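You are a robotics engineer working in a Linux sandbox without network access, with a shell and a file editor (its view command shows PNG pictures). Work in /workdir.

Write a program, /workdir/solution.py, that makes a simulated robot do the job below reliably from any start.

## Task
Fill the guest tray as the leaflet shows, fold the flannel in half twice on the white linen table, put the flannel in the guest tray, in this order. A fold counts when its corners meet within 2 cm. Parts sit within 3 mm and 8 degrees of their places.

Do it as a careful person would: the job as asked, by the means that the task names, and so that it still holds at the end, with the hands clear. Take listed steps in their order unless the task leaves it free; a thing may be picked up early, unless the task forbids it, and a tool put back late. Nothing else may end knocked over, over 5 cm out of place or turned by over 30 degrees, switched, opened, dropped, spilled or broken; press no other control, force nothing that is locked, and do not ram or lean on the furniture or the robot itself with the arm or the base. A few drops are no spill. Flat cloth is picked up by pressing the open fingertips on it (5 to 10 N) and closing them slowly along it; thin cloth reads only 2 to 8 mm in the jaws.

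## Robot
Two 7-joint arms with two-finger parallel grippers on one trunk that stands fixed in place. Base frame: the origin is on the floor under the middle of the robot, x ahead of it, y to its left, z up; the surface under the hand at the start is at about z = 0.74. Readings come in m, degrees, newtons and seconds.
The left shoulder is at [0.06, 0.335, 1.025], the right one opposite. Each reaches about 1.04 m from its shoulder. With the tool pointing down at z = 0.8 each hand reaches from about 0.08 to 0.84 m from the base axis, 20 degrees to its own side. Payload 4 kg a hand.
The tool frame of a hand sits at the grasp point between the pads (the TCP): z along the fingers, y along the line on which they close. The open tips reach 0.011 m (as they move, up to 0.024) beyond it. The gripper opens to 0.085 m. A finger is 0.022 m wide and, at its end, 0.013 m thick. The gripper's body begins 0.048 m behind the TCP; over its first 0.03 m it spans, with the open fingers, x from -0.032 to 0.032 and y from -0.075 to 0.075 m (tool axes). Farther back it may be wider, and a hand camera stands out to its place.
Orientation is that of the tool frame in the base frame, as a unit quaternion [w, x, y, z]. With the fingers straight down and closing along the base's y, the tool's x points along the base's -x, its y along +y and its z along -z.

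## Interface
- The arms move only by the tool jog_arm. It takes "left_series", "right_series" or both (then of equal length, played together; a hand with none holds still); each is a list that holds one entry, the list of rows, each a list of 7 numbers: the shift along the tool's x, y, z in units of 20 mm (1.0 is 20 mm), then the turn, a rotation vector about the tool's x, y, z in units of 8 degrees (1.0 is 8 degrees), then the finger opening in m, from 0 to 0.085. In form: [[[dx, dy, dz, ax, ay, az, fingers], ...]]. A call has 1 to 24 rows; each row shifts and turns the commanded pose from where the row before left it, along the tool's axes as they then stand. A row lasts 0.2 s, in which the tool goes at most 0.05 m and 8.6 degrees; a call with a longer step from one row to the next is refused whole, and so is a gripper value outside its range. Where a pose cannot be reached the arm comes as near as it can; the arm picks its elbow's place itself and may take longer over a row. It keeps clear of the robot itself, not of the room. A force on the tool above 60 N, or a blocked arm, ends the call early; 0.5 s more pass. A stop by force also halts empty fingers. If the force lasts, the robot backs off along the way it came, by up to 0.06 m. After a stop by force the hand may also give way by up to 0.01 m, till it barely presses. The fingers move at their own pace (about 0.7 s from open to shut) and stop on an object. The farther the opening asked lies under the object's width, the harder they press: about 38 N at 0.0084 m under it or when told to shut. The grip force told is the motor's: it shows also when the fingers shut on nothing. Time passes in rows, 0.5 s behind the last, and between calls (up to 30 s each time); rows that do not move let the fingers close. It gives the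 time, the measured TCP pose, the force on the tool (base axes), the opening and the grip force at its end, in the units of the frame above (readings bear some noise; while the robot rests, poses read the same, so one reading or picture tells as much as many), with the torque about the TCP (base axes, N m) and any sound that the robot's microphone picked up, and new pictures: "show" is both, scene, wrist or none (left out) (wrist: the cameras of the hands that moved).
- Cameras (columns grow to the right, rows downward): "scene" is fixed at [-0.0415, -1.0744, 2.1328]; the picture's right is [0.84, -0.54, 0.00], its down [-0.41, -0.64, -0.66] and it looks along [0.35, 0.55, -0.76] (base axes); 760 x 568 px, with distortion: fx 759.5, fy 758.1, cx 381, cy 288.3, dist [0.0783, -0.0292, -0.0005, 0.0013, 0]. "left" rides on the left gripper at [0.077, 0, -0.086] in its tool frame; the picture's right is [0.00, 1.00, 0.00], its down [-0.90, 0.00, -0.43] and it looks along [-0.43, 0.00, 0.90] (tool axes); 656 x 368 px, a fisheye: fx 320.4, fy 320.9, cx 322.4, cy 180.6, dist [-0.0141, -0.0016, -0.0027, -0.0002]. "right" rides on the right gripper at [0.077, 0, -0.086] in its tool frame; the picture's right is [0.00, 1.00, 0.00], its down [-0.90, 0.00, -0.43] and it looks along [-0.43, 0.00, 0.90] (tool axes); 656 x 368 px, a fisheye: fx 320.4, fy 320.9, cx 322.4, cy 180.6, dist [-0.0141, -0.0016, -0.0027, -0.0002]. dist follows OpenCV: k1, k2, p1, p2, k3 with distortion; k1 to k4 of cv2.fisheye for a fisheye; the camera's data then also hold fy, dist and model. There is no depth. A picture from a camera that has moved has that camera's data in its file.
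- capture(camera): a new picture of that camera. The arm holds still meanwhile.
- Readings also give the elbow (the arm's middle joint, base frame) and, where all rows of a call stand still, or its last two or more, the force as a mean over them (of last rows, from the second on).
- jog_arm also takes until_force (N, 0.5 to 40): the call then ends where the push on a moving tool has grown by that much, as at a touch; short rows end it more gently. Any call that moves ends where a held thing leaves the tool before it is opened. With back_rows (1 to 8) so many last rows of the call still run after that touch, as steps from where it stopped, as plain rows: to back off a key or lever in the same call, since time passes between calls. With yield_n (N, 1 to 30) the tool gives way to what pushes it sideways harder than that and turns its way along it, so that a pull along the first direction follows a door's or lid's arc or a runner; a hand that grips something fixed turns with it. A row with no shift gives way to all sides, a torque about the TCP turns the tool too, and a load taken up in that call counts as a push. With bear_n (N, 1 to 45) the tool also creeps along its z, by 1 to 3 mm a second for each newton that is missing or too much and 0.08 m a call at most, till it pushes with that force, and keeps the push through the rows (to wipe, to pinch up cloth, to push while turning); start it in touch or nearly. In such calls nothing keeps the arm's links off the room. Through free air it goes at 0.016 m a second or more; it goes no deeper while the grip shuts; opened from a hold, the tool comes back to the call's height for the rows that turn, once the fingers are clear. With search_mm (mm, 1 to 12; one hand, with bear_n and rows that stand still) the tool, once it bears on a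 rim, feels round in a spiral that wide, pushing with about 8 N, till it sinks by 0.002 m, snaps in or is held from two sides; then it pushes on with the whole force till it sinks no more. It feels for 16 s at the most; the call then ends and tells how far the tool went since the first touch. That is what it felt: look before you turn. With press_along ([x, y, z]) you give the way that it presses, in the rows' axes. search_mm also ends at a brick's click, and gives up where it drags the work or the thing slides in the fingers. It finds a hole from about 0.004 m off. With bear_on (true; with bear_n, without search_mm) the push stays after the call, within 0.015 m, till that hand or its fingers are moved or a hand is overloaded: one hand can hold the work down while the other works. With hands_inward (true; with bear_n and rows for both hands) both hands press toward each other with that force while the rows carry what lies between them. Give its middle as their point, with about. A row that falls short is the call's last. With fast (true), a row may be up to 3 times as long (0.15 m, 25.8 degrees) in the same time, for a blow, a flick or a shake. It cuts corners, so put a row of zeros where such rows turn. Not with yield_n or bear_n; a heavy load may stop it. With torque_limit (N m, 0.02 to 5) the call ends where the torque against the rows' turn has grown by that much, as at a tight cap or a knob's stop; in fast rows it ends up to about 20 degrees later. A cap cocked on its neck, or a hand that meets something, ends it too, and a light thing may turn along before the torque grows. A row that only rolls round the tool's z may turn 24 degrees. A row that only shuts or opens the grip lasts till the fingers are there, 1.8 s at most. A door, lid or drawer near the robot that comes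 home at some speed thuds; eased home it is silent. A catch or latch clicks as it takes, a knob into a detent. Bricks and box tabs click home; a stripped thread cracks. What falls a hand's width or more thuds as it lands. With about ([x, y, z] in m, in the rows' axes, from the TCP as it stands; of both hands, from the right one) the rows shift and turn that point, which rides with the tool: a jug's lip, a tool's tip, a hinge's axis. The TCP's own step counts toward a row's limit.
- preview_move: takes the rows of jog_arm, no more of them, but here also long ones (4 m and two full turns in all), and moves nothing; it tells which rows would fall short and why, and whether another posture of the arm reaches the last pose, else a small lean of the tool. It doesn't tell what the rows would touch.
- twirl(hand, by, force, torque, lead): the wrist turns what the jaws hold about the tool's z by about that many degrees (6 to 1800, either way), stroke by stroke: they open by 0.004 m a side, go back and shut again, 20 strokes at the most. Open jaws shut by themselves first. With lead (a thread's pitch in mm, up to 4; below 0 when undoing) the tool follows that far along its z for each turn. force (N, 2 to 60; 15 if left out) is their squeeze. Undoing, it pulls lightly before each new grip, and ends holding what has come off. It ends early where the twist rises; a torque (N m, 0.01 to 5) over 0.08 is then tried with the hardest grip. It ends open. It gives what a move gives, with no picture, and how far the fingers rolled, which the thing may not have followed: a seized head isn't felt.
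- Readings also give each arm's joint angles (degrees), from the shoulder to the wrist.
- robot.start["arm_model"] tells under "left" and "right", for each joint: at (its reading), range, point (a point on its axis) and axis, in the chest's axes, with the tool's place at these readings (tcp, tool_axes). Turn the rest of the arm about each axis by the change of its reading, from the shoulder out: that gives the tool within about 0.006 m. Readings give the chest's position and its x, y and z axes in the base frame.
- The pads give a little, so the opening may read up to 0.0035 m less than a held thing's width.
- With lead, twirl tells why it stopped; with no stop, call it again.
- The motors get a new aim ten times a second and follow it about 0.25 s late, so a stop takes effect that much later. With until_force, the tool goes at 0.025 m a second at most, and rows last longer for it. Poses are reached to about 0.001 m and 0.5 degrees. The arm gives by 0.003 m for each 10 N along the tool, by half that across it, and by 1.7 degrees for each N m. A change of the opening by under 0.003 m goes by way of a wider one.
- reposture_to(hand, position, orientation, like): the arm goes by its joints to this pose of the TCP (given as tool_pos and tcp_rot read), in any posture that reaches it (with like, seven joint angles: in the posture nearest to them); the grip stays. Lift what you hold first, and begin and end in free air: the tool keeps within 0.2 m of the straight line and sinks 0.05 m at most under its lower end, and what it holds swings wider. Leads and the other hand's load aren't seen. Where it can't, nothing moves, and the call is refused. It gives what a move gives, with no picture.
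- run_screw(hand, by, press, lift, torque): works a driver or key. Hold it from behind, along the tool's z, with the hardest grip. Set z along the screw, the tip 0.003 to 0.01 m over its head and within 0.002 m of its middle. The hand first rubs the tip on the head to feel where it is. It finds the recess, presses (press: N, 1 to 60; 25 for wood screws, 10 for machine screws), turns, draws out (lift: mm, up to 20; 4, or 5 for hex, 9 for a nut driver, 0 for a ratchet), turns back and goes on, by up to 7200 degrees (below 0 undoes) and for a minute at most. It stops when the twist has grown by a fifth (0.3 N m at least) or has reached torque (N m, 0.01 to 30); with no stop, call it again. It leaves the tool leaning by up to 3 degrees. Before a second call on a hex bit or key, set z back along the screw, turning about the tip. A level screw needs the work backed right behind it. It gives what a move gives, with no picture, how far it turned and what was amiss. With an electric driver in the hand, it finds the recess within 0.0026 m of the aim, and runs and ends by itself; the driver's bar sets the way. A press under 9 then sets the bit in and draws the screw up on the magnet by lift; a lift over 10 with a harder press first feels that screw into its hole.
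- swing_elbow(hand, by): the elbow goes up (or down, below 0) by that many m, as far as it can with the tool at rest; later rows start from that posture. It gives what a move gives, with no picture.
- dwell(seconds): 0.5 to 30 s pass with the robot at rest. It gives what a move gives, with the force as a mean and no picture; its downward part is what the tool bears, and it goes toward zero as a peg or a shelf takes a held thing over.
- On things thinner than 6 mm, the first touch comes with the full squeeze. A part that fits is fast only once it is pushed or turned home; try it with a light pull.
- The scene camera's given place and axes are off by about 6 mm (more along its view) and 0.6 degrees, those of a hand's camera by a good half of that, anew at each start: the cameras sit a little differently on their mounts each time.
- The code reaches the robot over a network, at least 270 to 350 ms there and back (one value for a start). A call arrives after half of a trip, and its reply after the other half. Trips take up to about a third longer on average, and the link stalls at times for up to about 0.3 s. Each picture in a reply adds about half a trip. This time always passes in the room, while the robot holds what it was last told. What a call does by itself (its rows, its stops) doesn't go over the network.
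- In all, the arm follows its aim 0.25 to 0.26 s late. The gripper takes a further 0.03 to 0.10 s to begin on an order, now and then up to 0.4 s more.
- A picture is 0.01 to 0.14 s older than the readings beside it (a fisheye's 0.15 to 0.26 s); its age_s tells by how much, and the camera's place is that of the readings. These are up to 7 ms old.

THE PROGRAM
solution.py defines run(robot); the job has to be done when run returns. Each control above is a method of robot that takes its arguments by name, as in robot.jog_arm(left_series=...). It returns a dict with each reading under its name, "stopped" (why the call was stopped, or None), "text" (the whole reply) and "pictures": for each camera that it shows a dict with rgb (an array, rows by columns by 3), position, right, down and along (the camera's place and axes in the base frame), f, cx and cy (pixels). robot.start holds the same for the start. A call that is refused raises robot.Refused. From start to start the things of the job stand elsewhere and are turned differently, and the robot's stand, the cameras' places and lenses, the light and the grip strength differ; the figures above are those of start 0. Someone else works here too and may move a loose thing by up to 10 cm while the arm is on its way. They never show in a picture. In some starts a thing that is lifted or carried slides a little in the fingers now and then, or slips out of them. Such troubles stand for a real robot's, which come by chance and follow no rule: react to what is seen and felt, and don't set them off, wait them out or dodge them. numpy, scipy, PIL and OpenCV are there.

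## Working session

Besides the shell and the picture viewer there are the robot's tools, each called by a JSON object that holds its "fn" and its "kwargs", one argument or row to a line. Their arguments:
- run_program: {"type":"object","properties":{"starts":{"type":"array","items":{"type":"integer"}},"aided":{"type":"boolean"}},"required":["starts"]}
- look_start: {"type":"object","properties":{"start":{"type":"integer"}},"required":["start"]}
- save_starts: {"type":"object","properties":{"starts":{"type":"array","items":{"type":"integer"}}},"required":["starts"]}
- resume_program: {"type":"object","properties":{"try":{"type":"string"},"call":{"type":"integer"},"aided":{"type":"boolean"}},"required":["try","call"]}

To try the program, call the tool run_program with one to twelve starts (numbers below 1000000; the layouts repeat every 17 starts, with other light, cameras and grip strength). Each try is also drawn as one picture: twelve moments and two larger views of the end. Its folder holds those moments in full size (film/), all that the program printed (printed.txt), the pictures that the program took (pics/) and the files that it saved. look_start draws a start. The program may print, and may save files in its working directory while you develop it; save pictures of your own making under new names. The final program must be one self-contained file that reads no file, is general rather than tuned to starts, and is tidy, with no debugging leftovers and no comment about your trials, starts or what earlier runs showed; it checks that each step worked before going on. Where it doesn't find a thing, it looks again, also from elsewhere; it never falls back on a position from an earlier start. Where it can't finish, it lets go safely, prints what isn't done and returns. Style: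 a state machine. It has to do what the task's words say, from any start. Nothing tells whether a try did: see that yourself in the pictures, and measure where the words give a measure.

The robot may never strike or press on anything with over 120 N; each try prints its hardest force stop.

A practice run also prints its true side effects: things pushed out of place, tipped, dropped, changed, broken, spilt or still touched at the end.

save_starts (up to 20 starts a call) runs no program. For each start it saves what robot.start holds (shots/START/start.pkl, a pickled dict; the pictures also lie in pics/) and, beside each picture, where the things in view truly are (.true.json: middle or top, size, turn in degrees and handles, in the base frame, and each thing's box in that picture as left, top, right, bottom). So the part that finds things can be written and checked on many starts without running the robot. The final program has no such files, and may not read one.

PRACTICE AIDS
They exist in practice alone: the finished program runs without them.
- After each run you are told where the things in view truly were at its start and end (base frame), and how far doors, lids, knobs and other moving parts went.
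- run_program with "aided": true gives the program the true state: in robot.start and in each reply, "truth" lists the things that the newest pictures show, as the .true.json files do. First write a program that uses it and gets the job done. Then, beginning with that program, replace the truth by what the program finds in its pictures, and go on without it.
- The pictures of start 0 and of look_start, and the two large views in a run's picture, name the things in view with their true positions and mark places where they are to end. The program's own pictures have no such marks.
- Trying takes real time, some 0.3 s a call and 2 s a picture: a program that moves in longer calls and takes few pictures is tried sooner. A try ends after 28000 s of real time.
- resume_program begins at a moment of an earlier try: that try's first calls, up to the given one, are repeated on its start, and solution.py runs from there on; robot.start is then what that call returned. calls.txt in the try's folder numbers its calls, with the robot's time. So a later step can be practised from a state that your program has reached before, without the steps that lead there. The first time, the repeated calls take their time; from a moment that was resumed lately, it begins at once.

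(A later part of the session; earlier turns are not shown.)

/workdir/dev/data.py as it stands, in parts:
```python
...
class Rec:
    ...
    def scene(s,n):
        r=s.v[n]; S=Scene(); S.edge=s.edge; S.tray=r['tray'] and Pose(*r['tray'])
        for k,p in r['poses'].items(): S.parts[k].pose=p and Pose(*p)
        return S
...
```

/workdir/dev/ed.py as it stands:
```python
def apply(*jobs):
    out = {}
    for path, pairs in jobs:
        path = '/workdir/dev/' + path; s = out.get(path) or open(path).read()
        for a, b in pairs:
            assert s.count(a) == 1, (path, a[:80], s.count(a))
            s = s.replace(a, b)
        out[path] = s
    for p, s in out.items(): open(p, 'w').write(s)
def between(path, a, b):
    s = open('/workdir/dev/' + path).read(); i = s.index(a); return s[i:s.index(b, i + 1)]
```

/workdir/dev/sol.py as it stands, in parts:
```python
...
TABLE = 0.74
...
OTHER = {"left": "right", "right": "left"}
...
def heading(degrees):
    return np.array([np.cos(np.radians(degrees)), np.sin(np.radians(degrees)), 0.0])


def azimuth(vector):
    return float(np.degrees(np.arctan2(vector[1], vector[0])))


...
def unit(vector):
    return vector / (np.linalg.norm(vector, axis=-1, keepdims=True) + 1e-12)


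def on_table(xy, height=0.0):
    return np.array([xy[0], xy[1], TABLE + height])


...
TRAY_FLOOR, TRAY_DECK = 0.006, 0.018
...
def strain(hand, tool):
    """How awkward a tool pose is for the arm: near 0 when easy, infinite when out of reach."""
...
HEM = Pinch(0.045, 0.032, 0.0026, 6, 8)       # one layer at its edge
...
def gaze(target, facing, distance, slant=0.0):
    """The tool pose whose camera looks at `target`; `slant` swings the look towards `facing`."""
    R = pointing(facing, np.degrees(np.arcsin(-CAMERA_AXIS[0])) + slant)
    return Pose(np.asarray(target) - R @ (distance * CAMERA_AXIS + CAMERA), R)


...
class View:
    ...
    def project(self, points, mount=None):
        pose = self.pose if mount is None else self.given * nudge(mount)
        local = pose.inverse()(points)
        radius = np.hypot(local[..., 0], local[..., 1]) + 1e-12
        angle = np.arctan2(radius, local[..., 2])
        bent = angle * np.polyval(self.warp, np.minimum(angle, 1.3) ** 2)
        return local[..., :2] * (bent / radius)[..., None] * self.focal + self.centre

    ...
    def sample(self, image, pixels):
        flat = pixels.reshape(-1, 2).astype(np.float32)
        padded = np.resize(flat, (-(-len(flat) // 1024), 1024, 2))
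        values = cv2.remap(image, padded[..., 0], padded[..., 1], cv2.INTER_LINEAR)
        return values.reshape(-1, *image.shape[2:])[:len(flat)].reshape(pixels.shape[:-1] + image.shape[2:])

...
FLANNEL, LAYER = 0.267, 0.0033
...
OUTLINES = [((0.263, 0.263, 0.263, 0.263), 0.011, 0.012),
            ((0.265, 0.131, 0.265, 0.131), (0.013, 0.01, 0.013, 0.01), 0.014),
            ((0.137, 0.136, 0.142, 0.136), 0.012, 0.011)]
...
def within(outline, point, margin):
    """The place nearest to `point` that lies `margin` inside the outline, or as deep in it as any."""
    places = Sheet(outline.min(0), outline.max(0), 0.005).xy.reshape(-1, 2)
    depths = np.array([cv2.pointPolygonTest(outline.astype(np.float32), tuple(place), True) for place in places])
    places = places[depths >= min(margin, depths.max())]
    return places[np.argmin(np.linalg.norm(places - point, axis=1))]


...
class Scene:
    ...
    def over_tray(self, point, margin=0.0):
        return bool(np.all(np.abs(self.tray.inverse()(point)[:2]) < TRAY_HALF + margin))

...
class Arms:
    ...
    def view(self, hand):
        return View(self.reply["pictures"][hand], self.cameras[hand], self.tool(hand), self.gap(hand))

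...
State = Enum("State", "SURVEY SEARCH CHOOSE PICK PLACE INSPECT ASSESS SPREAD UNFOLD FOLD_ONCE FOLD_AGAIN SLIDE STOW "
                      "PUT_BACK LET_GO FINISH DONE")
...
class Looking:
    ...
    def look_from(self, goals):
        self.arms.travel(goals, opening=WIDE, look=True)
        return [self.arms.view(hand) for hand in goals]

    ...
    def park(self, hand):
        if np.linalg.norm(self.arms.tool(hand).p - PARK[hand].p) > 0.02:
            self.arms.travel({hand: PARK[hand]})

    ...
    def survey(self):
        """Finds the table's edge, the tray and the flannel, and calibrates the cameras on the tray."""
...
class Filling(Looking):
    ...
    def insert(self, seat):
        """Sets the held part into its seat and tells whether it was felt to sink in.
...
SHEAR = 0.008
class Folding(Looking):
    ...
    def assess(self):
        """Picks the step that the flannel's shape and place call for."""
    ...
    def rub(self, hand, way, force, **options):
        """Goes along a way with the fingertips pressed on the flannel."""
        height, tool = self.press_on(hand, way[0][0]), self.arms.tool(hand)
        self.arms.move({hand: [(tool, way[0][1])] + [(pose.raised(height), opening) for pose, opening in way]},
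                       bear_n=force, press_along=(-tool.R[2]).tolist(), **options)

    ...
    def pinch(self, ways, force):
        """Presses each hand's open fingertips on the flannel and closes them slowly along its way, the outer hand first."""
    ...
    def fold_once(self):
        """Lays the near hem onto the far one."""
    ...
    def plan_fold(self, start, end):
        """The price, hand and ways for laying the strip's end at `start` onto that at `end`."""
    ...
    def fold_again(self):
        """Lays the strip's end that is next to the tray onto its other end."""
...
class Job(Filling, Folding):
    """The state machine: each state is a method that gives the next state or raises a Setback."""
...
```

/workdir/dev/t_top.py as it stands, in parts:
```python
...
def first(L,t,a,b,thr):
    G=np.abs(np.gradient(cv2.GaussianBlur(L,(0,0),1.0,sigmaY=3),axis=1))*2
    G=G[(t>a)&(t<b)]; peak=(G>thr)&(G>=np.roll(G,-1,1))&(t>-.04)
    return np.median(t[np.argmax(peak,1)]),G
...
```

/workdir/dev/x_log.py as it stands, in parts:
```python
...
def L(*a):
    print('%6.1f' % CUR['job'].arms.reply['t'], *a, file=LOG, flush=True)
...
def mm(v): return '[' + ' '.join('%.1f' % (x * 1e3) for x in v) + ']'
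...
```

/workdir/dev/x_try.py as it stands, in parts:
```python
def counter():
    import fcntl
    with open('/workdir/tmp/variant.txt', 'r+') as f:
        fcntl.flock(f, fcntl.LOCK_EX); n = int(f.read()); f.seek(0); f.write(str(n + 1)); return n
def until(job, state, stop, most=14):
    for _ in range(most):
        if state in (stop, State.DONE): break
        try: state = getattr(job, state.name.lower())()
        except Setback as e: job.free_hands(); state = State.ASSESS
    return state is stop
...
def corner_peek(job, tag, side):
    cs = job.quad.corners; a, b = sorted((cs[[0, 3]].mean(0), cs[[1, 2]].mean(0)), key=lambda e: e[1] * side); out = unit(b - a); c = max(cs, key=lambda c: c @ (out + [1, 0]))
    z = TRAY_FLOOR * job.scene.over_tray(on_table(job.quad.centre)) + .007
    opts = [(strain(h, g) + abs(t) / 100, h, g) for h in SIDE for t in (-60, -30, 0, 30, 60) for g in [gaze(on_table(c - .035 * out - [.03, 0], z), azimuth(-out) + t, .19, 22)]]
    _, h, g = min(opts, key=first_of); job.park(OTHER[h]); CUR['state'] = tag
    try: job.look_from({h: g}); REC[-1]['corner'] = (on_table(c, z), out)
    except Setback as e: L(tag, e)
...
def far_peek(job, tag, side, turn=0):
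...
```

View /workdir/tmp/a.png

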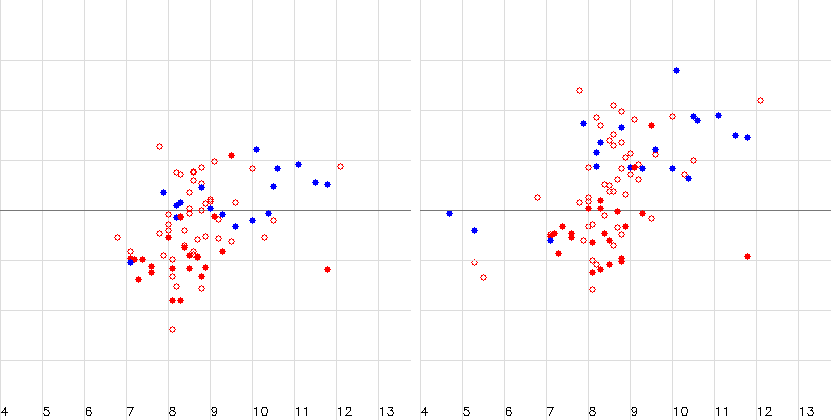

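```bash
cd /workdir; grep -l "span_beside" runs/*/solution.py | cut -c1-8 | uniq -c; for r in 051 052 053 054 055 056 057; do f=$(ls -d runs/${r}_start* | head -1); echo "== $r"; sed -n '/def fold_again/,/return State/p' $f/solution.py | head -24; done | head -120
```

```text
t pinch of top layer works.
     12 runs/057
     12 runs/058
     12 runs/059
     12 runs/060
     12 runs/061
== 051
    def fold_again(self):
        """Lays the strip's end that is next to the tray onto its other end."""
        start, end = self.strip_ends()
        _, hand, (pinch, over, off) = self.plan_fold(start, end)
        self.pinch_alone(hand, pinch, END.force)
        self.arms.move({hand: over}, step=0.02)
        self.arms.move({hand: off}, step=0.01)
        self.scene.flannel, self.folds = np.array([end + (start - end) / 4]), 2
        return State.ASSESS
== 052
    def fold_again(self):
        """Lays the strip's end that is next to the tray onto its other end."""
        start, end = self.strip_ends()
        _, hand, (pinch, over, off) = self.plan_fold(start, end)
        self.pinch({hand: pinch}, END.force)
        self.arms.move({hand: over}, step=0.02)
        self.scene.flannel, self.folds = np.array([end + (start - end) / 4]), 2
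        self.arms.move({hand: off}, step=0.01)
        return State.ASSESS
== 053
    def fold_again(self):
        """Lays the strip's end that is next to the tray onto its other end."""
        start, end = self.strip_ends()
        _, hand, (pinch, over, off) = self.plan_fold(start, end)
        self.pinch({hand: pinch}, END.force)
        self.arms.move({hand: over}, step=0.02)
        self.scene.flannel, self.folds = np.array([end + (start - end) / 4]), 2
        self.arms.move({hand: off}, step=0.01)
        return State.ASSESS
== 054
    def fold_again(self):
        """Lays the strip's end that is next to the tray onto its other end."""
        start, end = self.strip_ends()
        _, hand, (pinch, over, off) = self.plan_fold(start, end)
        self.pinch({hand: pinch}, END.force)
        self.arms.move({hand: over}, step=0.02)
        self.scene.flannel, self.folds = np.array([end + (start - end) / 4]), 2
        self.arms.move({hand: off}, step=0.01)
        return State.ASSESS
== 055
    def fold_again(self):
        """Lays the strip's end that is next to the tray onto its other end."""
        start, end = self.strip_ends()
        _, hand, (pinch, over, off) = self.plan_fold(start, end)
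        self.pinch({hand: pinch}, END.force)
        self.arms.move({hand: over}, step=0.02)
        self.scene.flannel, self.folds = np.array([end + (start - end) / 4]), 2
        self.arms.move({hand: off}, step=0.01)
        return State.ASSESS
== 056
    def fold_again(self):
        """Lays the strip's end that is next to the tray onto its other end."""
        start, end = self.strip_ends()
        _, hand, (pinch, over, off) = self.plan_fold(start, end)
        self.pinch({hand: pinch}, END.force)
        self.arms.move({hand: over}, step=0.02)
        self.scene.flannel, self.folds = np.array([end + (start - end) / 4]), 2
        self.arms.move({hand: off}, step=0.01)
        return State.ASSESS
== 057
    def fold_again(self):
        """Lays the strip's end that is next to the tray onto its other end."""
        start, end = self.strip_ends()
        _, hand, (pinch, over, off) = self.plan_fold(start, end)
        self.pinch({hand: pinch}, END.force)
        self.arms.move({hand: over}, step=0.02, look=True)
        ahead = unit(end - start)
        shift = np.r_[self.shortfall(hand, ahead) * ahead, 0]
        self.arms.move({hand: [over[-1][0].shifted(shift)]}, step=0.01)
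        self.folds = 2
        self.arms.move({hand: [(pose.shifted(shift), opening) for pose, opening in off]}, step=0.01)
        return State.ASSESS
```

```bash
cd /workdir/dev && python3 t_top.py table,tray 061:214,215,218,226,232,233,216,221,225,229 && cat face_show.py zoom_show.py
```

```text
import sys; sys.path.insert(0,'/workdir/dev')
from data import *
# usage: face_show.py RUN ncols tags starts... : far views laid on the stack's far face (right = towards the crease), ticks 10 mm, red line = outline corner
run=sys.argv[1]; nc=int(sys.argv[2]); tags=tuple(sys.argv[3].split(',')); N=1400//nc; rows=[]
for st in sys.argv[4:]:
    R=Rec(run,st)
    for n,r in enumerate(R.v):
        if not r['state'].startswith(tags) or 'corner' not in r: continue
        c,out=map(np.array,r['corner']); c[2]-=.007; v=R.view(n); far=np.array([out[1],-out[0]]); far*=np.sign(far[0]); c[:2]-=.002*far
        k=.06/N; U,Z=np.meshgrid(.012-np.arange(N)*k,.04-np.arange(int(N*.8))*k); P=c+U[...,None]*np.r_[out,0]+Z[...,None]*UP
        im=v.sample(bright(v.rgb),v.project(P)).astype(np.float32); im=np.clip(1.25*im+1.5*(im-cv2.GaussianBlur(im,(0,0),6)),0,255).astype(np.uint8)
        for u in np.arange(.002,.06,.01):
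            for z in np.arange(0,.05,.01): cv2.circle(im,(int(u/k),int(z/k)),1,(255,0,0) if abs(u-.012)<.001 else (0,0,255),-1)
        d=c-v.pose.p
        cv2.putText(im,f'{st} {r["state"]} t{np.degrees(np.arctan2(-d[:2]@out,-d[:2]@far)):.0f}',(3,12),0,.45,(255,0,255),1); rows.append(im)
save('a',grid(rows,nc))
import sys; sys.path.insert(0,'/workdir/dev')
from data import *
# usage: zoom_show.py RUN ncols tags starts... : raw pictures enlarged round the open corner; the bar is 20 mm there
run=sys.argv[1]; nc=int(sys.argv[2]); tags=sys.argv[3].split(','); N=1400//nc; rows=[]
for st in sys.argv[4:]:
    R=Rec(run,st)
    for n,r in enumerate(R.v):
        if r['state'] not in tags or 'corner' not in r: continue
        c,out=map(np.array,r['corner']); v=R.view(n); c=c-np.r_[.012*out+[.012,0],0]; k=v.focal[0]/np.linalg.norm(c-v.pose.p); h=.036*k; p=v.project(c)
        im=cv2.warpAffine(bright(v.rgb),np.array([[N/2/h,0,N/2-p[0]*N/2/h],[0,N/2/h,N/2-p[1]*N/2/h]]),(N,N),flags=cv2.INTER_CUBIC).astype(np.float32)
        im=np.clip(im+1.2*(im-cv2.GaussianBlur(im,(0,0),5)),0,255).astype(np.uint8); cv2.line(im,(5,N-4),(5+int(N*20/72),N-4),(0,0,255),2)
        var=[l.split()[-1] for l in open(f'/workdir/runs/{run}_start{st}/log.txt') if 'variant' in l]
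        cv2.putText(im,f'{st} {r["state"]} {var[0] if var else ""} {np.degrees(np.arccos(-v.pose.R[2,2])):.0f}',(3,12),0,.45,(255,0,255),1); rows.append(im)
save('a',grid(rows,nc))
```

View /workdir/tmp/a.png

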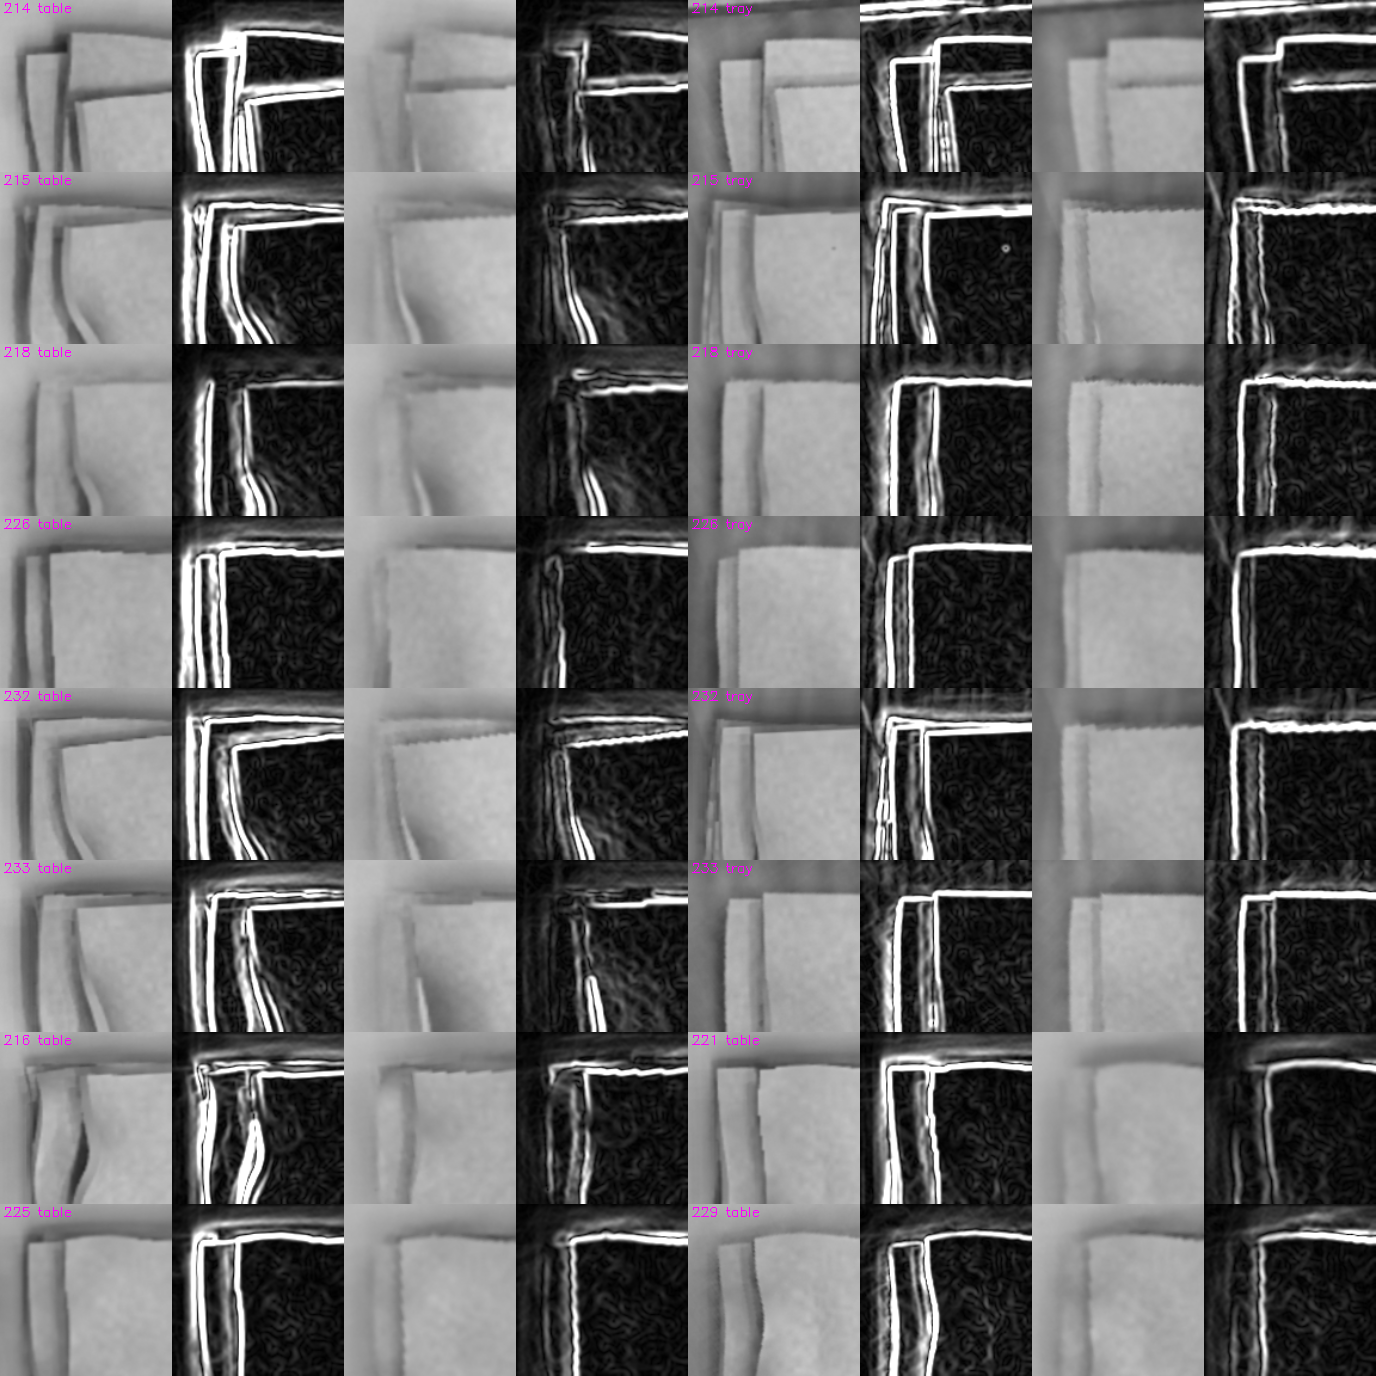

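```bash
cd /workdir && cat dev/p8_job.py; sed -n '/^def pointing/,/^def /p;/^def strain/,/^def /p;/^CRUISE\|^CAMERA\|^COMPARTMENT\|^WALL\|^TRAY_/p' dev/p1_geometry.py dev/p2_plan.py
```

```text
# ---------------------------------------------------------------------------
# The job
# ---------------------------------------------------------------------------

State = Enum("State", "SURVEY SEARCH CHOOSE PICK PLACE INSPECT ASSESS SPREAD UNFOLD FOLD_ONCE FOLD_AGAIN SLIDE STOW "
                      "PUT_BACK LET_GO FINISH DONE")

# Where both hands look first (place, facing, slant), and where the right one looks for parts.
OVERVIEW = [{"right": ((0.62, -0.16), 90, 0), "left": ((0.62, 0.26), -90, 0)},
            {"right": ((0.62, -0.42), 90, -5), "left": ((0.56, 0.15), 0, 0)}]
LOOKOUTS = [((0.62, -0.16), 90, 0), ((0.62, -0.42), 90, -5), ((0.78, -0.35), 0, 15),
            ((0.5, -0.52), -80, 0), ((0.52, -0.42), 0, -15), ((0.58, -0.12), 10, -5)]
RIM_ROUNDING = 0.0035         # a part that rests on the rim of its seat has sunk by less than this
SQUEEZE = 0.009               # the fingers are told to close this much more than a part is wide
SLIP = 0.035                  # a part may have slid down in the fingers by this much


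class Looking:
    """Finds things and keeps the scene up to date."""

    def __init__(self, robot):
        self.arms, self.scene = Arms(robot), Scene()

    def look_from(self, goals):
        self.arms.travel(goals, opening=WIDE, look=True)
        return [self.arms.view(hand) for hand in goals]

    def overlook(self, outlooks):
        return self.look_from({hand: gaze(on_table(xy), facing, 0.44, slant)
                               for hand, (xy, facing, slant) in outlooks.items()})

    def park(self, hand):
        if np.linalg.norm(self.arms.tool(hand).p - PARK[hand].p) > 0.02:
            self.arms.travel({hand: PARK[hand]})

    def withdraw(self, hand):
        """Opens a hand that is down among the things and takes it straight up."""
        arms = self.arms
        if arms.tool(hand).p[2] < CRUISE:
            arms.follow({hand: [arms.tool(hand).raised(0.004)]})
            arms.grip(hand, arms.gap(hand) + 0.02)
            arms.follow({hand: [arms.tool(hand).raised(0.12)]})

    def look_down(self, target, distance):
        """A view from as straight over the target as either hand gets."""
        def price(option):
            hand, turn, slant = option
            return strain(hand, pose(*option)) + abs(turn) / 200 + slant / 10 - SIDE[hand] * target[1]

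        def pose(hand, turn, slant):
            return gaze(target, azimuth(target - shoulder(hand)) + turn, distance, slant)

        best = min(product(SIDE, range(-60, 61, 30), (0, 10, 20, 30)), key=price)
        self.park(OTHER[best[0]])
        return self.look_from({best[0]: pose(*best)})

    def see_tray(self):
        """Makes sure of the tray's place."""
        scene = self.scene
        views = self.look_down(scene.tray.p, 0.36)
        try:
            scene.check_tray(views)
        except Setback:
            scene.find_tray(views + self.overlook(OVERVIEW[0]))
            scene.check_tray(self.look_down(scene.tray.p, 0.36))

    def look_round(self, target, hand=None):
        """Close views of the target from three sides, as far as the hand gets there."""
        hand = hand or ("left" if target[1] > 0.1 else "right")
        radial, views = azimuth(target - shoulder(hand)), []
        self.park(OTHER[hand])
        for turn, slant in ((-70, -20), (0, 20), (70, -20)):
            options = {gaze(target, radial + (turn + t) * SIDE[hand], 0.28, s): abs(t) / 100 + abs(s - slant) / 30
                       for t in range(-40, 41, 20) for s in range(-20, 41, 10)}
            best = min(options, key=lambda tool: strain(hand, tool) + cramp(hand, tool) + options[tool])
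            if np.isfinite(strain(hand, best)):
                views += self.look_from({hand: best})
        return views

    def look_over(self, hand):
        """Views all over the hand's side of the table."""
        self.park(OTHER[hand])
        return [view for (x, y), facing, slant in LOOKOUTS
                for view in self.overlook({hand: ((x, -SIDE[hand] * y), -SIDE[hand] * facing, slant)})]

    def survey(self):
        """Finds the table's edge, the tray and the flannel, and calibrates the cameras on the tray."""
        scene = self.scene = Scene()
        self.arms.cameras = {hand: Camera() for hand in SIDE}
        views = [view for outlooks in OVERVIEW for view in self.overlook(outlooks)]
        scene.find_tray(views)
        for hand in SIDE:
            views += self.look_round(scene.tray((0.02, 0.0, 0.02)), hand)
        views += self.overlook({"right": LOOKOUTS[4]})
        scene.edge = find_table_edge(views)
        match = fit(views, TRAY_EDGES, scene.tray, TURNING, (20, 14, 8, 5, 3, 2, 2), calibrate=True)
        if match.share < 0.8 or scene.edge is None:
            raise Setback("the pictures of the tray do not agree")
        scene.move_tray(match.pose)
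        scene.find_flannel(views[:4])
        return State.SEARCH

    def search(self):
        """Finds all the parts that are not in their places."""
        scene = self.scene
        self.see_tray()
        views, waiting = self.look_over("right"), scene.waiting()
        for part in waiting:
            if not (part.pose and scene.check_part(views, part)):
                scene.find_standing(views, part)
        for part in waiting:
            if not (part.pose or self.track_down(views, part) or self.track_down(self.look_over("left"), part)):
                raise Setback(f"the {part.name} is not in sight")
        return State.CHOOSE if len(waiting) == len(scene.parts) else State.INSPECT

    def track_down(self, views, part):
        """Takes a close look wherever the part seems to be in the views and at its seat; tells whether it was found."""
        guesses = self.scene.sightings(views, part, self.scene.region())[:3] + self.scene.seats(part)[:1]
        return any(self.examine(part, guess(part.middle)) for guess in guesses)

    def examine(self, part, place):
        """Looks for the part close to a place, in any pose, and tells whether it is there."""
        poses = self.scene.sightings(self.look_round(place), part, place[:2] + [[-0.07], [0.07]])
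        part.pose = poses[0] if poses else None
        return bool(poses)


class Filling(Looking):
    """The steps that bring the parts to their seats."""

    part = wanted = carry = hold = source = None

    def plan(self, part, aside=False):
        """The next carry for a part: to its seat, or to a stop if it has fallen, is hard to get there or is to go aside."""
        scene, source, clutter = self.scene, part.pose, self.scene.clutter(part)
        hands = SIDE if scene.over_tray(source.p) or source.p[1] > scene.tray.p[1] else ["right"]
        if source.lean > 35:
            return (plan_turn(hands, part, source.lean if source.lean < 110 else 90, scene.stops(part), clutter)
                    or plan_turn(hands, part, 0, scene.stops(part), clutter))
        sunk = np.linalg.norm(source.p - scene.seats(part)[0].p) < 0.012
        direct = None if aside or source.lean > 5 else plan_carry(hands, part, source, scene.seats(part), clutter, sunk)
        if direct and (direct.price < 3 or sunk):
            return direct
        for stop in scene.stops(part):
            goals = [Pose(stop, rot("z", scene.tray.yaw + yaw)) for yaw in ((90, -90) if part.oblong else (0,))]
            first = plan_carry(hands, part, source, goals, clutter, sunk)
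            second = first and direct and plan_carry(SIDE, part, first.goal, scene.seats(part), clutter)
            if first and not direct or second and max(first.price, second.price) + 1 < direct.price:
                return first
        return direct

    def choose(self):
        """Plans a carry for the next part or, if the hand can't get at it, for one that is in the way."""
        part = self.wanted = self.wanted if self.wanted in self.scene.waiting() else self.scene.next_part()
        if part is None:
            return State.INSPECT
        for self.part in [part] + self.scene.neighbours(part):
            self.carry = self.plan(self.part, aside=self.part is not part)
            if self.carry:
                return State.PICK
        raise Setback(f"there is no way to take the {part.name}")

    def pick(self):
        """Looks at the part once more, takes it and lifts it."""
        arms, part, carry = self.arms, self.part, self.carry
        hand, planned = carry.hand, part.pose
        self.park(OTHER[hand])
        if not self.scene.check_part(self.look_from({hand: aloft(carry.pick, part, planned)}), part):
            part.pose = None
            raise Setback(f"the {part.name} is not where it was")
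        if np.linalg.norm(part.pose.p - planned.p) > 0.006 or part.pose.angle_to(planned) > 5:
            return State.CHOOSE
        self.hold, self.source = carry.pick.inverse() * planned, part.pose
        tool, part.pose = self.tool_for(self.source), None
        arms.move({hand: [(aloft(tool, part, self.source), carry.opening)]})
        if arms.touch(hand, tool):
            raise Setback(f"the fingers met something on the way to the {part.name}")
        arms.move({hand: [tool]})
        arms.grip(hand, max(0.0, carry.width - SQUEEZE))
        if not self.holding():
            raise Setback(f"the fingers did not close on the {part.name}")
        self.wanted = None if part is self.wanted else self.wanted
        arms.move({hand: [aloft(tool, part, self.source)]})
        return State.PLACE

    def tool_for(self, pose):
        """The tool's pose that gives the held part this pose."""
        return pose * self.hold.inverse()

    def holding(self):
        return max(0.001, self.carry.width - 0.007) < self.arms.gap(self.carry.hand) < self.carry.width + 0.004

    def place(self):
        """Carries the part to its goal, puts it there and looks whether it stays."""
        arms, scene, part, carry = self.arms, self.scene, self.part, self.carry
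        hand, goal = carry.hand, scene.tray.inverse() * carry.goal
        final = np.linalg.norm(goal.p - part.seat) < 0.01
        arms.travel({hand: aloft(carry.place, part, carry.goal)}, look=True)
        if not self.holding():
            raise Setback(f"the {part.name} has left the fingers")
        view = arms.view(hand)
        scene.check_tray([view], [(view.tool * self.hold)(cloud) for cloud in part.bodies])
        goal = scene.tray * goal
        if final and not part.drop:
            trusted = self.insert(goal)
        else:
            trusted = True
            self.set_down(goal, part.drop * final)
        self.release(goal)
        view = arms.view(hand)
        part.pose = goal
        scene.check_tray([view])
        if trusted and scene.check_part([view], part) and (scene.seated(part) or not final):
            return State.CHOOSE
        return State.CHOOSE if self.examine(part, goal(part.middle)) else State.SEARCH

    def lower(self, tool):
        """Lowers the held part towards the tool pose and tells whether it met something just short of that."""
        if self.arms.touch(self.carry.hand, tool.raised(SLIP)):
            raise Setback(f"something is in the way of the {self.part.name}")
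        return self.arms.touch(self.carry.hand, tool, step=0.005)

    def set_down(self, pose, drop=0.0):
        """Lowers the held part till it stands at `pose`, or hangs `drop` over it."""
        arms, hand, tool = self.arms, self.carry.hand, self.tool_for(pose)
        if not (self.lower(tool.raised(0.01)) or arms.touch(hand, tool.raised(drop or -0.003), step=0.003)) and drop:
            arms.settle(hand, tool.raised(drop))

    def insert(self, seat):
        """Sets the held part into its seat and tells whether it was felt to sink in.

        Where it lands on the rim, the torque tells which way to shift.
        """
        arms, hand, depth, tool = self.arms, self.carry.hand, self.part.depth, self.tool_for(seat)
        rim, shift = tool.p[2] + depth, np.zeros(3)
        if self.lower(tool.raised(depth + 0.008)):
            rim = arms.tool(hand).p[2]
        for _ in range(3):
            tool = tool.raised(rim + 0.007 - tool.p[2])
            arms.move({hand: [tool, tool.shifted(shift)]}, still=1)
            tool, idle = tool.shifted(shift), arms.wrench(hand)
            arms.bear(hand, 7, depth + 0.007)
            now = arms.tool(hand)
            if now.p[2] < rim - RIM_ROUNDING:
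                return True
            force, torque = arms.wrench(hand) - idle
            torque -= np.cross((now * self.hold).p - now.p, force)
            rim, shift = max(rim, now.p[2]), 0.0015 * unit(np.cross(torque, UP))
        return False

    def release(self, pose):
        """Lets go of the part, which stands at `pose`, and looks down at it."""
        arms, hand = self.arms, self.carry.hand
        tool = arms.tool(hand).raised(0.002 * (arms.wrench(hand)[0, 2] > 1.5))
        arms.move({hand: [tool, (tool, self.carry.width + PLACE_PLAY)]}, still=2)
        arms.move({hand: [tool.raised(0.04), aloft(tool, self.part, pose)]}, step=0.02)
        arms.grip(hand, WIDE, look=True)

    def put_back(self):
        """Returns the part, if it is still held, to where it was taken from."""
        if self.holding():
            self.arms.travel({self.carry.hand: aloft(self.tool_for(self.source), self.part, self.source)})
            self.set_down(self.source)
            self.release(self.source)
        return State.LET_GO
def pointing(facing, tilt=0.0, roll=0.0):
    """Tool rotation: fingers down, camera side towards the azimuth `facing`.

    `tilt` swings the fingers towards the camera side, `roll` to the left of it.
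    """
    return rot("z", facing) @ rot("x", roll) @ rot("y", -tilt) @ np.diag([1.0, -1.0, -1.0])


# ---------------------------------------------------------------------------
# The things of the job
# ---------------------------------------------------------------------------

# An upright prism over a rounded rectangle; `wall` makes it hollow.
Prism = namedtuple("Prism", "half_x half_y corner top wall", defaults=[0.0])
# Where the pads take a part, in its frame: the height of their lowest corner, the
# place, the azimuths the hand may face (None: any), the width held and a price.
Grip = namedtuple("Grip", "low xy facings width price")
# What shows in pictures: the outline of a solid cloud or else a closed line, and how the
# tones inside it differ from those outside (None: in any way).
Edge = namedtuple("Edge", "points solid contrast")
BRIGHTER = np.array([1.0, 0.0, 0.0])


def cylinder(radius, top, wall=0.0):
TRAY_HALF = np.array([0.18, 0.1])
TRAY_FLOOR, TRAY_DECK = 0.006, 0.018
WALL = 0.097                  # the v of the long walls
COMPARTMENT = np.array([-0.081, 0.0, TRAY_FLOOR])
TRAY_BODY = np.vstack([loop(*TRAY_HALF, 0.006, z) for z in (0.002, 0.0267)])
TRAY_EDGES = ([Edge(TRAY_BODY, True, np.array([-0.3, 1.0, 2.0]))]
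TRAY_PRISMS = [((0, 0, 0), Prism(0.18, 0.1, 0.006, 0.028, 0.006)),
CAMERA = np.array([0.077, 0.0, -0.086])
CAMERA_AXIS = unit(np.array([-0.43, 0.0, 0.903]))
def strain(hand, tool):
    """How awkward a tool pose is for the arm: near 0 when easy, infinite when out of reach."""
    q, span = posture(hand, tool)
    roll = abs(q[6]) if abs(q[5]) > 30 else abs(wrap(q[4] + q[6]))
    if not 0.28 < span < 0.725 or abs(q[5]) > 110 or roll > 150 or abs(q[0]) > 85:
        return np.inf
    excess = np.array([(span - 0.70) / 0.02, (0.34 - span) / 0.06, (abs(q[5]) - 95) / 15,
                       (15 - abs(q[5])) / 25, (roll - 100) / 40, (abs(q[4]) - 50) / 50])
    return float(np.sum(np.maximum(excess, 0) ** 2) + 0.1 * (roll / 100) ** 2)


def cramp(hand, tool):
CRUISE = TABLE + 0.115        # the hand and its load pass over everything at this height
```

```bash
cd /workdir && cp -r dev old/dev_0235 && cat > tmp/e.py <<'E'
import sys; sys.path.insert(0,'dev')
from ed import *
apply(('p5_cloth.py', [
('''def leftward(vector):''', '''def top_corner(view, corner, axes, height):
    """Where the top layer's corner lies against the outline's, along the two axes that point out of the flannel there.

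    Each of its two sides is the first shadow line that is met from within.
    """
    ticks, offsets = np.arange(-0.05, 0.012, 0.0005), np.array([-0.03, -0.03])
    places = corner + ticks[:, None, None] * axes[0] + ticks[:, None] * axes[1]
    pixels = view.project(np.dstack([places, np.full(places.shape[:2], TABLE + height)]))
    light = np.log(view.sample(view.tones[..., 0] + view.tones[..., 2] / 3, pixels) + 0.03)
    for axis in (1, 0, 1, 0):
        lines = cv2.GaussianBlur(light if axis else light.T, (0, 0), 1.0, sigmaY=3.0)
        beside = np.abs(ticks - offsets[1 - axis] + 0.01) < 0.006
        slopes = np.abs(np.gradient(lines[beside], axis=1))
        peaks = (slopes > 0.015) & (slopes >= np.roll(slopes, -1, axis=1)) & (ticks > -0.04) | (ticks > 0.004)
        offsets[axis] = np.median(ticks[np.argmax(peaks, axis=1)])
    return offsets


def leftward(vector):'''),
]),
('p9_flannel.py', [
('''    quad, folds, spreads, refolds, holders, hanging, stowed = None, 0, 0, 0, (), False, False
''','''    quad, folds, spreads, refolds, holders, hanging, stowed = None, 0, 0, 0, (), False, False
    side = 1                  # 1 if the flannel is folded to the left of the tray, -1 if to its right
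'''),
('''    def side(self):
        """1 if the flannel lies to the left of the tray, -1 if to its right."""
        return np.sign(self.quad.centre[1] - self.scene.tray.p[1])

''','''    def corners_apart(self):
        """How far the corners of the flannel, folded twice, lie apart, going by a look from beyond its open end."""
        crease, ends = self.strip_ends()
        out, corner = unit(ends - crease), self.quad.corners[3 if self.side > 0 else 2]
        far, floor = -self.side * leftward(out), TRAY_FLOOR * self.scene.over_tray(on_table(self.quad.centre))
        options = {(hand, turn): gaze(on_table(corner + 0.075 * out + 0.04 * far, floor) + 0.065 * heading(facing), facing, 0.25, 15)
                   for hand in SIDE for turn in range(-30, 31, 15) for facing in [azimuth(-out) + turn]}
        hand, turn = min(options, key=lambda key: strain(key[0], options[key]) + abs(key[1]) / 100)
        self.park(OTHER[hand])
        along, across = top_corner(self.look_from({hand: options[hand, turn]})[0], corner, (out, far), floor + STACK)
        return along, across

'''),
('''        """Presses each hand's open fingertips on the flannel and closes them slowly along its way, the outer hand first."""''',
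 '''        """Presses each hand's open fingertips on the flannel and closes them slowly along its way."""'''),
('''        for hand in sorted(ways, key=lambda hand: -SIDE[hand] * self.side()):
            self.rub(hand, ways[hand], force, still=3)''','''        for hand, way in ways.items():
            self.rub(hand, way, force, still=3)'''),
('''        self.pinch(ways, HEM.force)
        (near, width), ahead''','''        self.pinch(ways, HEM.force)
        self.side = self.side_of_tray()
        (near, width), ahead'''),
('''self.side() * SHEAR * leftward(ahead)''','''SHEAR[self.side] * leftward(ahead)'''),
('''key=lambda end: self.side() * end[1])''','''key=lambda end: self.side * end[1])'''),
('''SHEAR = 0.008
''','''SHEAR = {1: 0.006, -1: -0.015}
SHORT = {1: 0.0, -1: 0.0}
'''),
('''HEM_LOSS = 0.058''','''HEM_LOSS = 0.062'''),
('''    def strip_ends(self):''','''    def side_of_tray(self):
        return 1 if self.quad.centre[1] > self.scene.tray.p[1] else -1

    def strip_ends(self):'''),
('''        _, hand, (pinch, over, off) = self.plan_fold(start, end)
''','''        _, hand, (pinch, over, off) = self.plan_fold(start, end + SHORT[self.side] * unit(start - end))
'''),
]))
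apply(('p5_cloth.py', [('FLANNEL, LAYER = 0.267, 0.0033','FLANNEL, LAYER, STACK = 0.267, 0.0033, 0.021')]))
E
python3 tmp/e.py; cat > tmp/exp.py <<'E'
_site = Job.work_site
Job.side_of_tray = lambda self: CUR['side']
Job.work_site = lambda self: _site(self) + .06 * (CUR['side'] < 0)
_top = top_corner
def top_corner(view, corner, axes, height):
    r = _top(view, corner, axes, height); REC[-1]['corner'] = (on_table(corner, height - STACK + .007), axes[0]); L('  top', mm(r), mm(CUR['job'].quad.sides)); return r
def measure(job, tag):
    CUR['state'] = tag
    try: job.corners_apart()
    except Setback as e: L('SETBACK', e)
def dev_run(job):
    n = counter(); side = CUR['side'] = [-1, -1, 1][n % 3]; SHORT[-1] = [0, .008, 0][n % 3]; L('variant', 'S%d_%d' % (side, SHORT[side] * 1000))
    job.survey()
    if not until(job, State.ASSESS, State.FOLD_ONCE, 8): return
    job.fold_once(); job.assess(); corner_peek(job, 'out1', side); corner_peek(job, 'in1', -side)
    job.fold_again(); s = job.assess(); measure(job, 'table'); far_peek(job, 'far', side, 25)
    OUTLINES[2] = (OUTLINES[2][0], .03, .03)
    if side > 0 and until(job, State.ASSESS, State.INSPECT, 8): measure(job, 'tray'); far_peek(job, 'fartray', side, 25)
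E
echo 0 > tmp/variant.txt; sh dev/build.sh "dev/x_log.py dev/x_try.py tmp/exp.py"; cat > tmp/t72.py <<'E'
import sys; sys.path.insert(0,'/workdir/dev')
from data import *
for st in (214,215,218,226,232,233,216,221,225,229):
    R=Rec('061',st)
    for n,r in enumerate(R.v):
        if r['state'] in ('table','tray') and 'corner' in r:
            c,out=map(np.array,r['corner']); far=np.array([out[1],-out[0]]); far*=np.sign(far[0])
            print(st,r['state'],np.round(1000*top_corner(R.view(n),c[:2],(out,far),c[2]-TABLE-.007+STACK),1))
E
python3 tmp/t72.py; python3 -c "
import sys; sys.path.insert(0,'dev')
from sol import *
for side in (1,-1):
  for x in (.55,.65,.78,.85):
    print(side,x,[ '%.1f'%min(strain(h,gaze(on_table((x+.04,side*(y+.075)))+.065*heading(-90*side+t+yaw),-90*side+t+yaw,.25,15)) for h in SIDE for t in range(-30,31,15)) for y in (-.1,.1,.3,.5) for yaw in (-26,26)])
"
```

```text
214 table [-22.5 -29. ]
214 tray [-24.7 -26. ]
215 table [-16.5 -11.5]
215 tray [-14.5  -6.5]
218 table [-19.   -7.5]
218 tray [-19.   -5.5]
226 table [-8. -4.]
226 tray [-9.  -3.5]
232 table [-13.7 -12.5]
232 tray [-15.   -7.5]
233 table [-20.   -8.5]
233 tray [-19.  -4.]
216 table [-24.5  -7. ]
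221 table [-16.5  -3.5]
225 table [-14.   -2.5]
229 table [-15.   -2.5]
1 0.55 ['0.2', '0.1', '0.5', '0.0', '0.7', '0.6', '0.8', '0.4']
1 0.65 ['0.1', '0.0', '0.2', '0.2', '0.3', '0.2', 'inf', '0.1']
1 0.78 ['inf', '0.0', 'inf', '0.0', 'inf', '0.1', 'inf', '0.1']
1 0.85 ['inf', '0.3', 'inf', '0.0', 'inf', '0.0', 'inf', 'inf']
-1 0.55 ['0.1', '0.2', '0.0', '0.5', '0.6', '0.7', '0.4', '0.8']
-1 0.65 ['0.0', '0.1', '0.2', '0.2', '0.2', '0.3', '0.1', 'inf']
-1 0.78 ['0.0', 'inf', '0.0', 'inf', '0.1', 'inf', '0.1', 'inf']
-1 0.85 ['0.3', 'inf', '0.0', 'inf', '0.0', 'inf', 'inf', 'inf']
```

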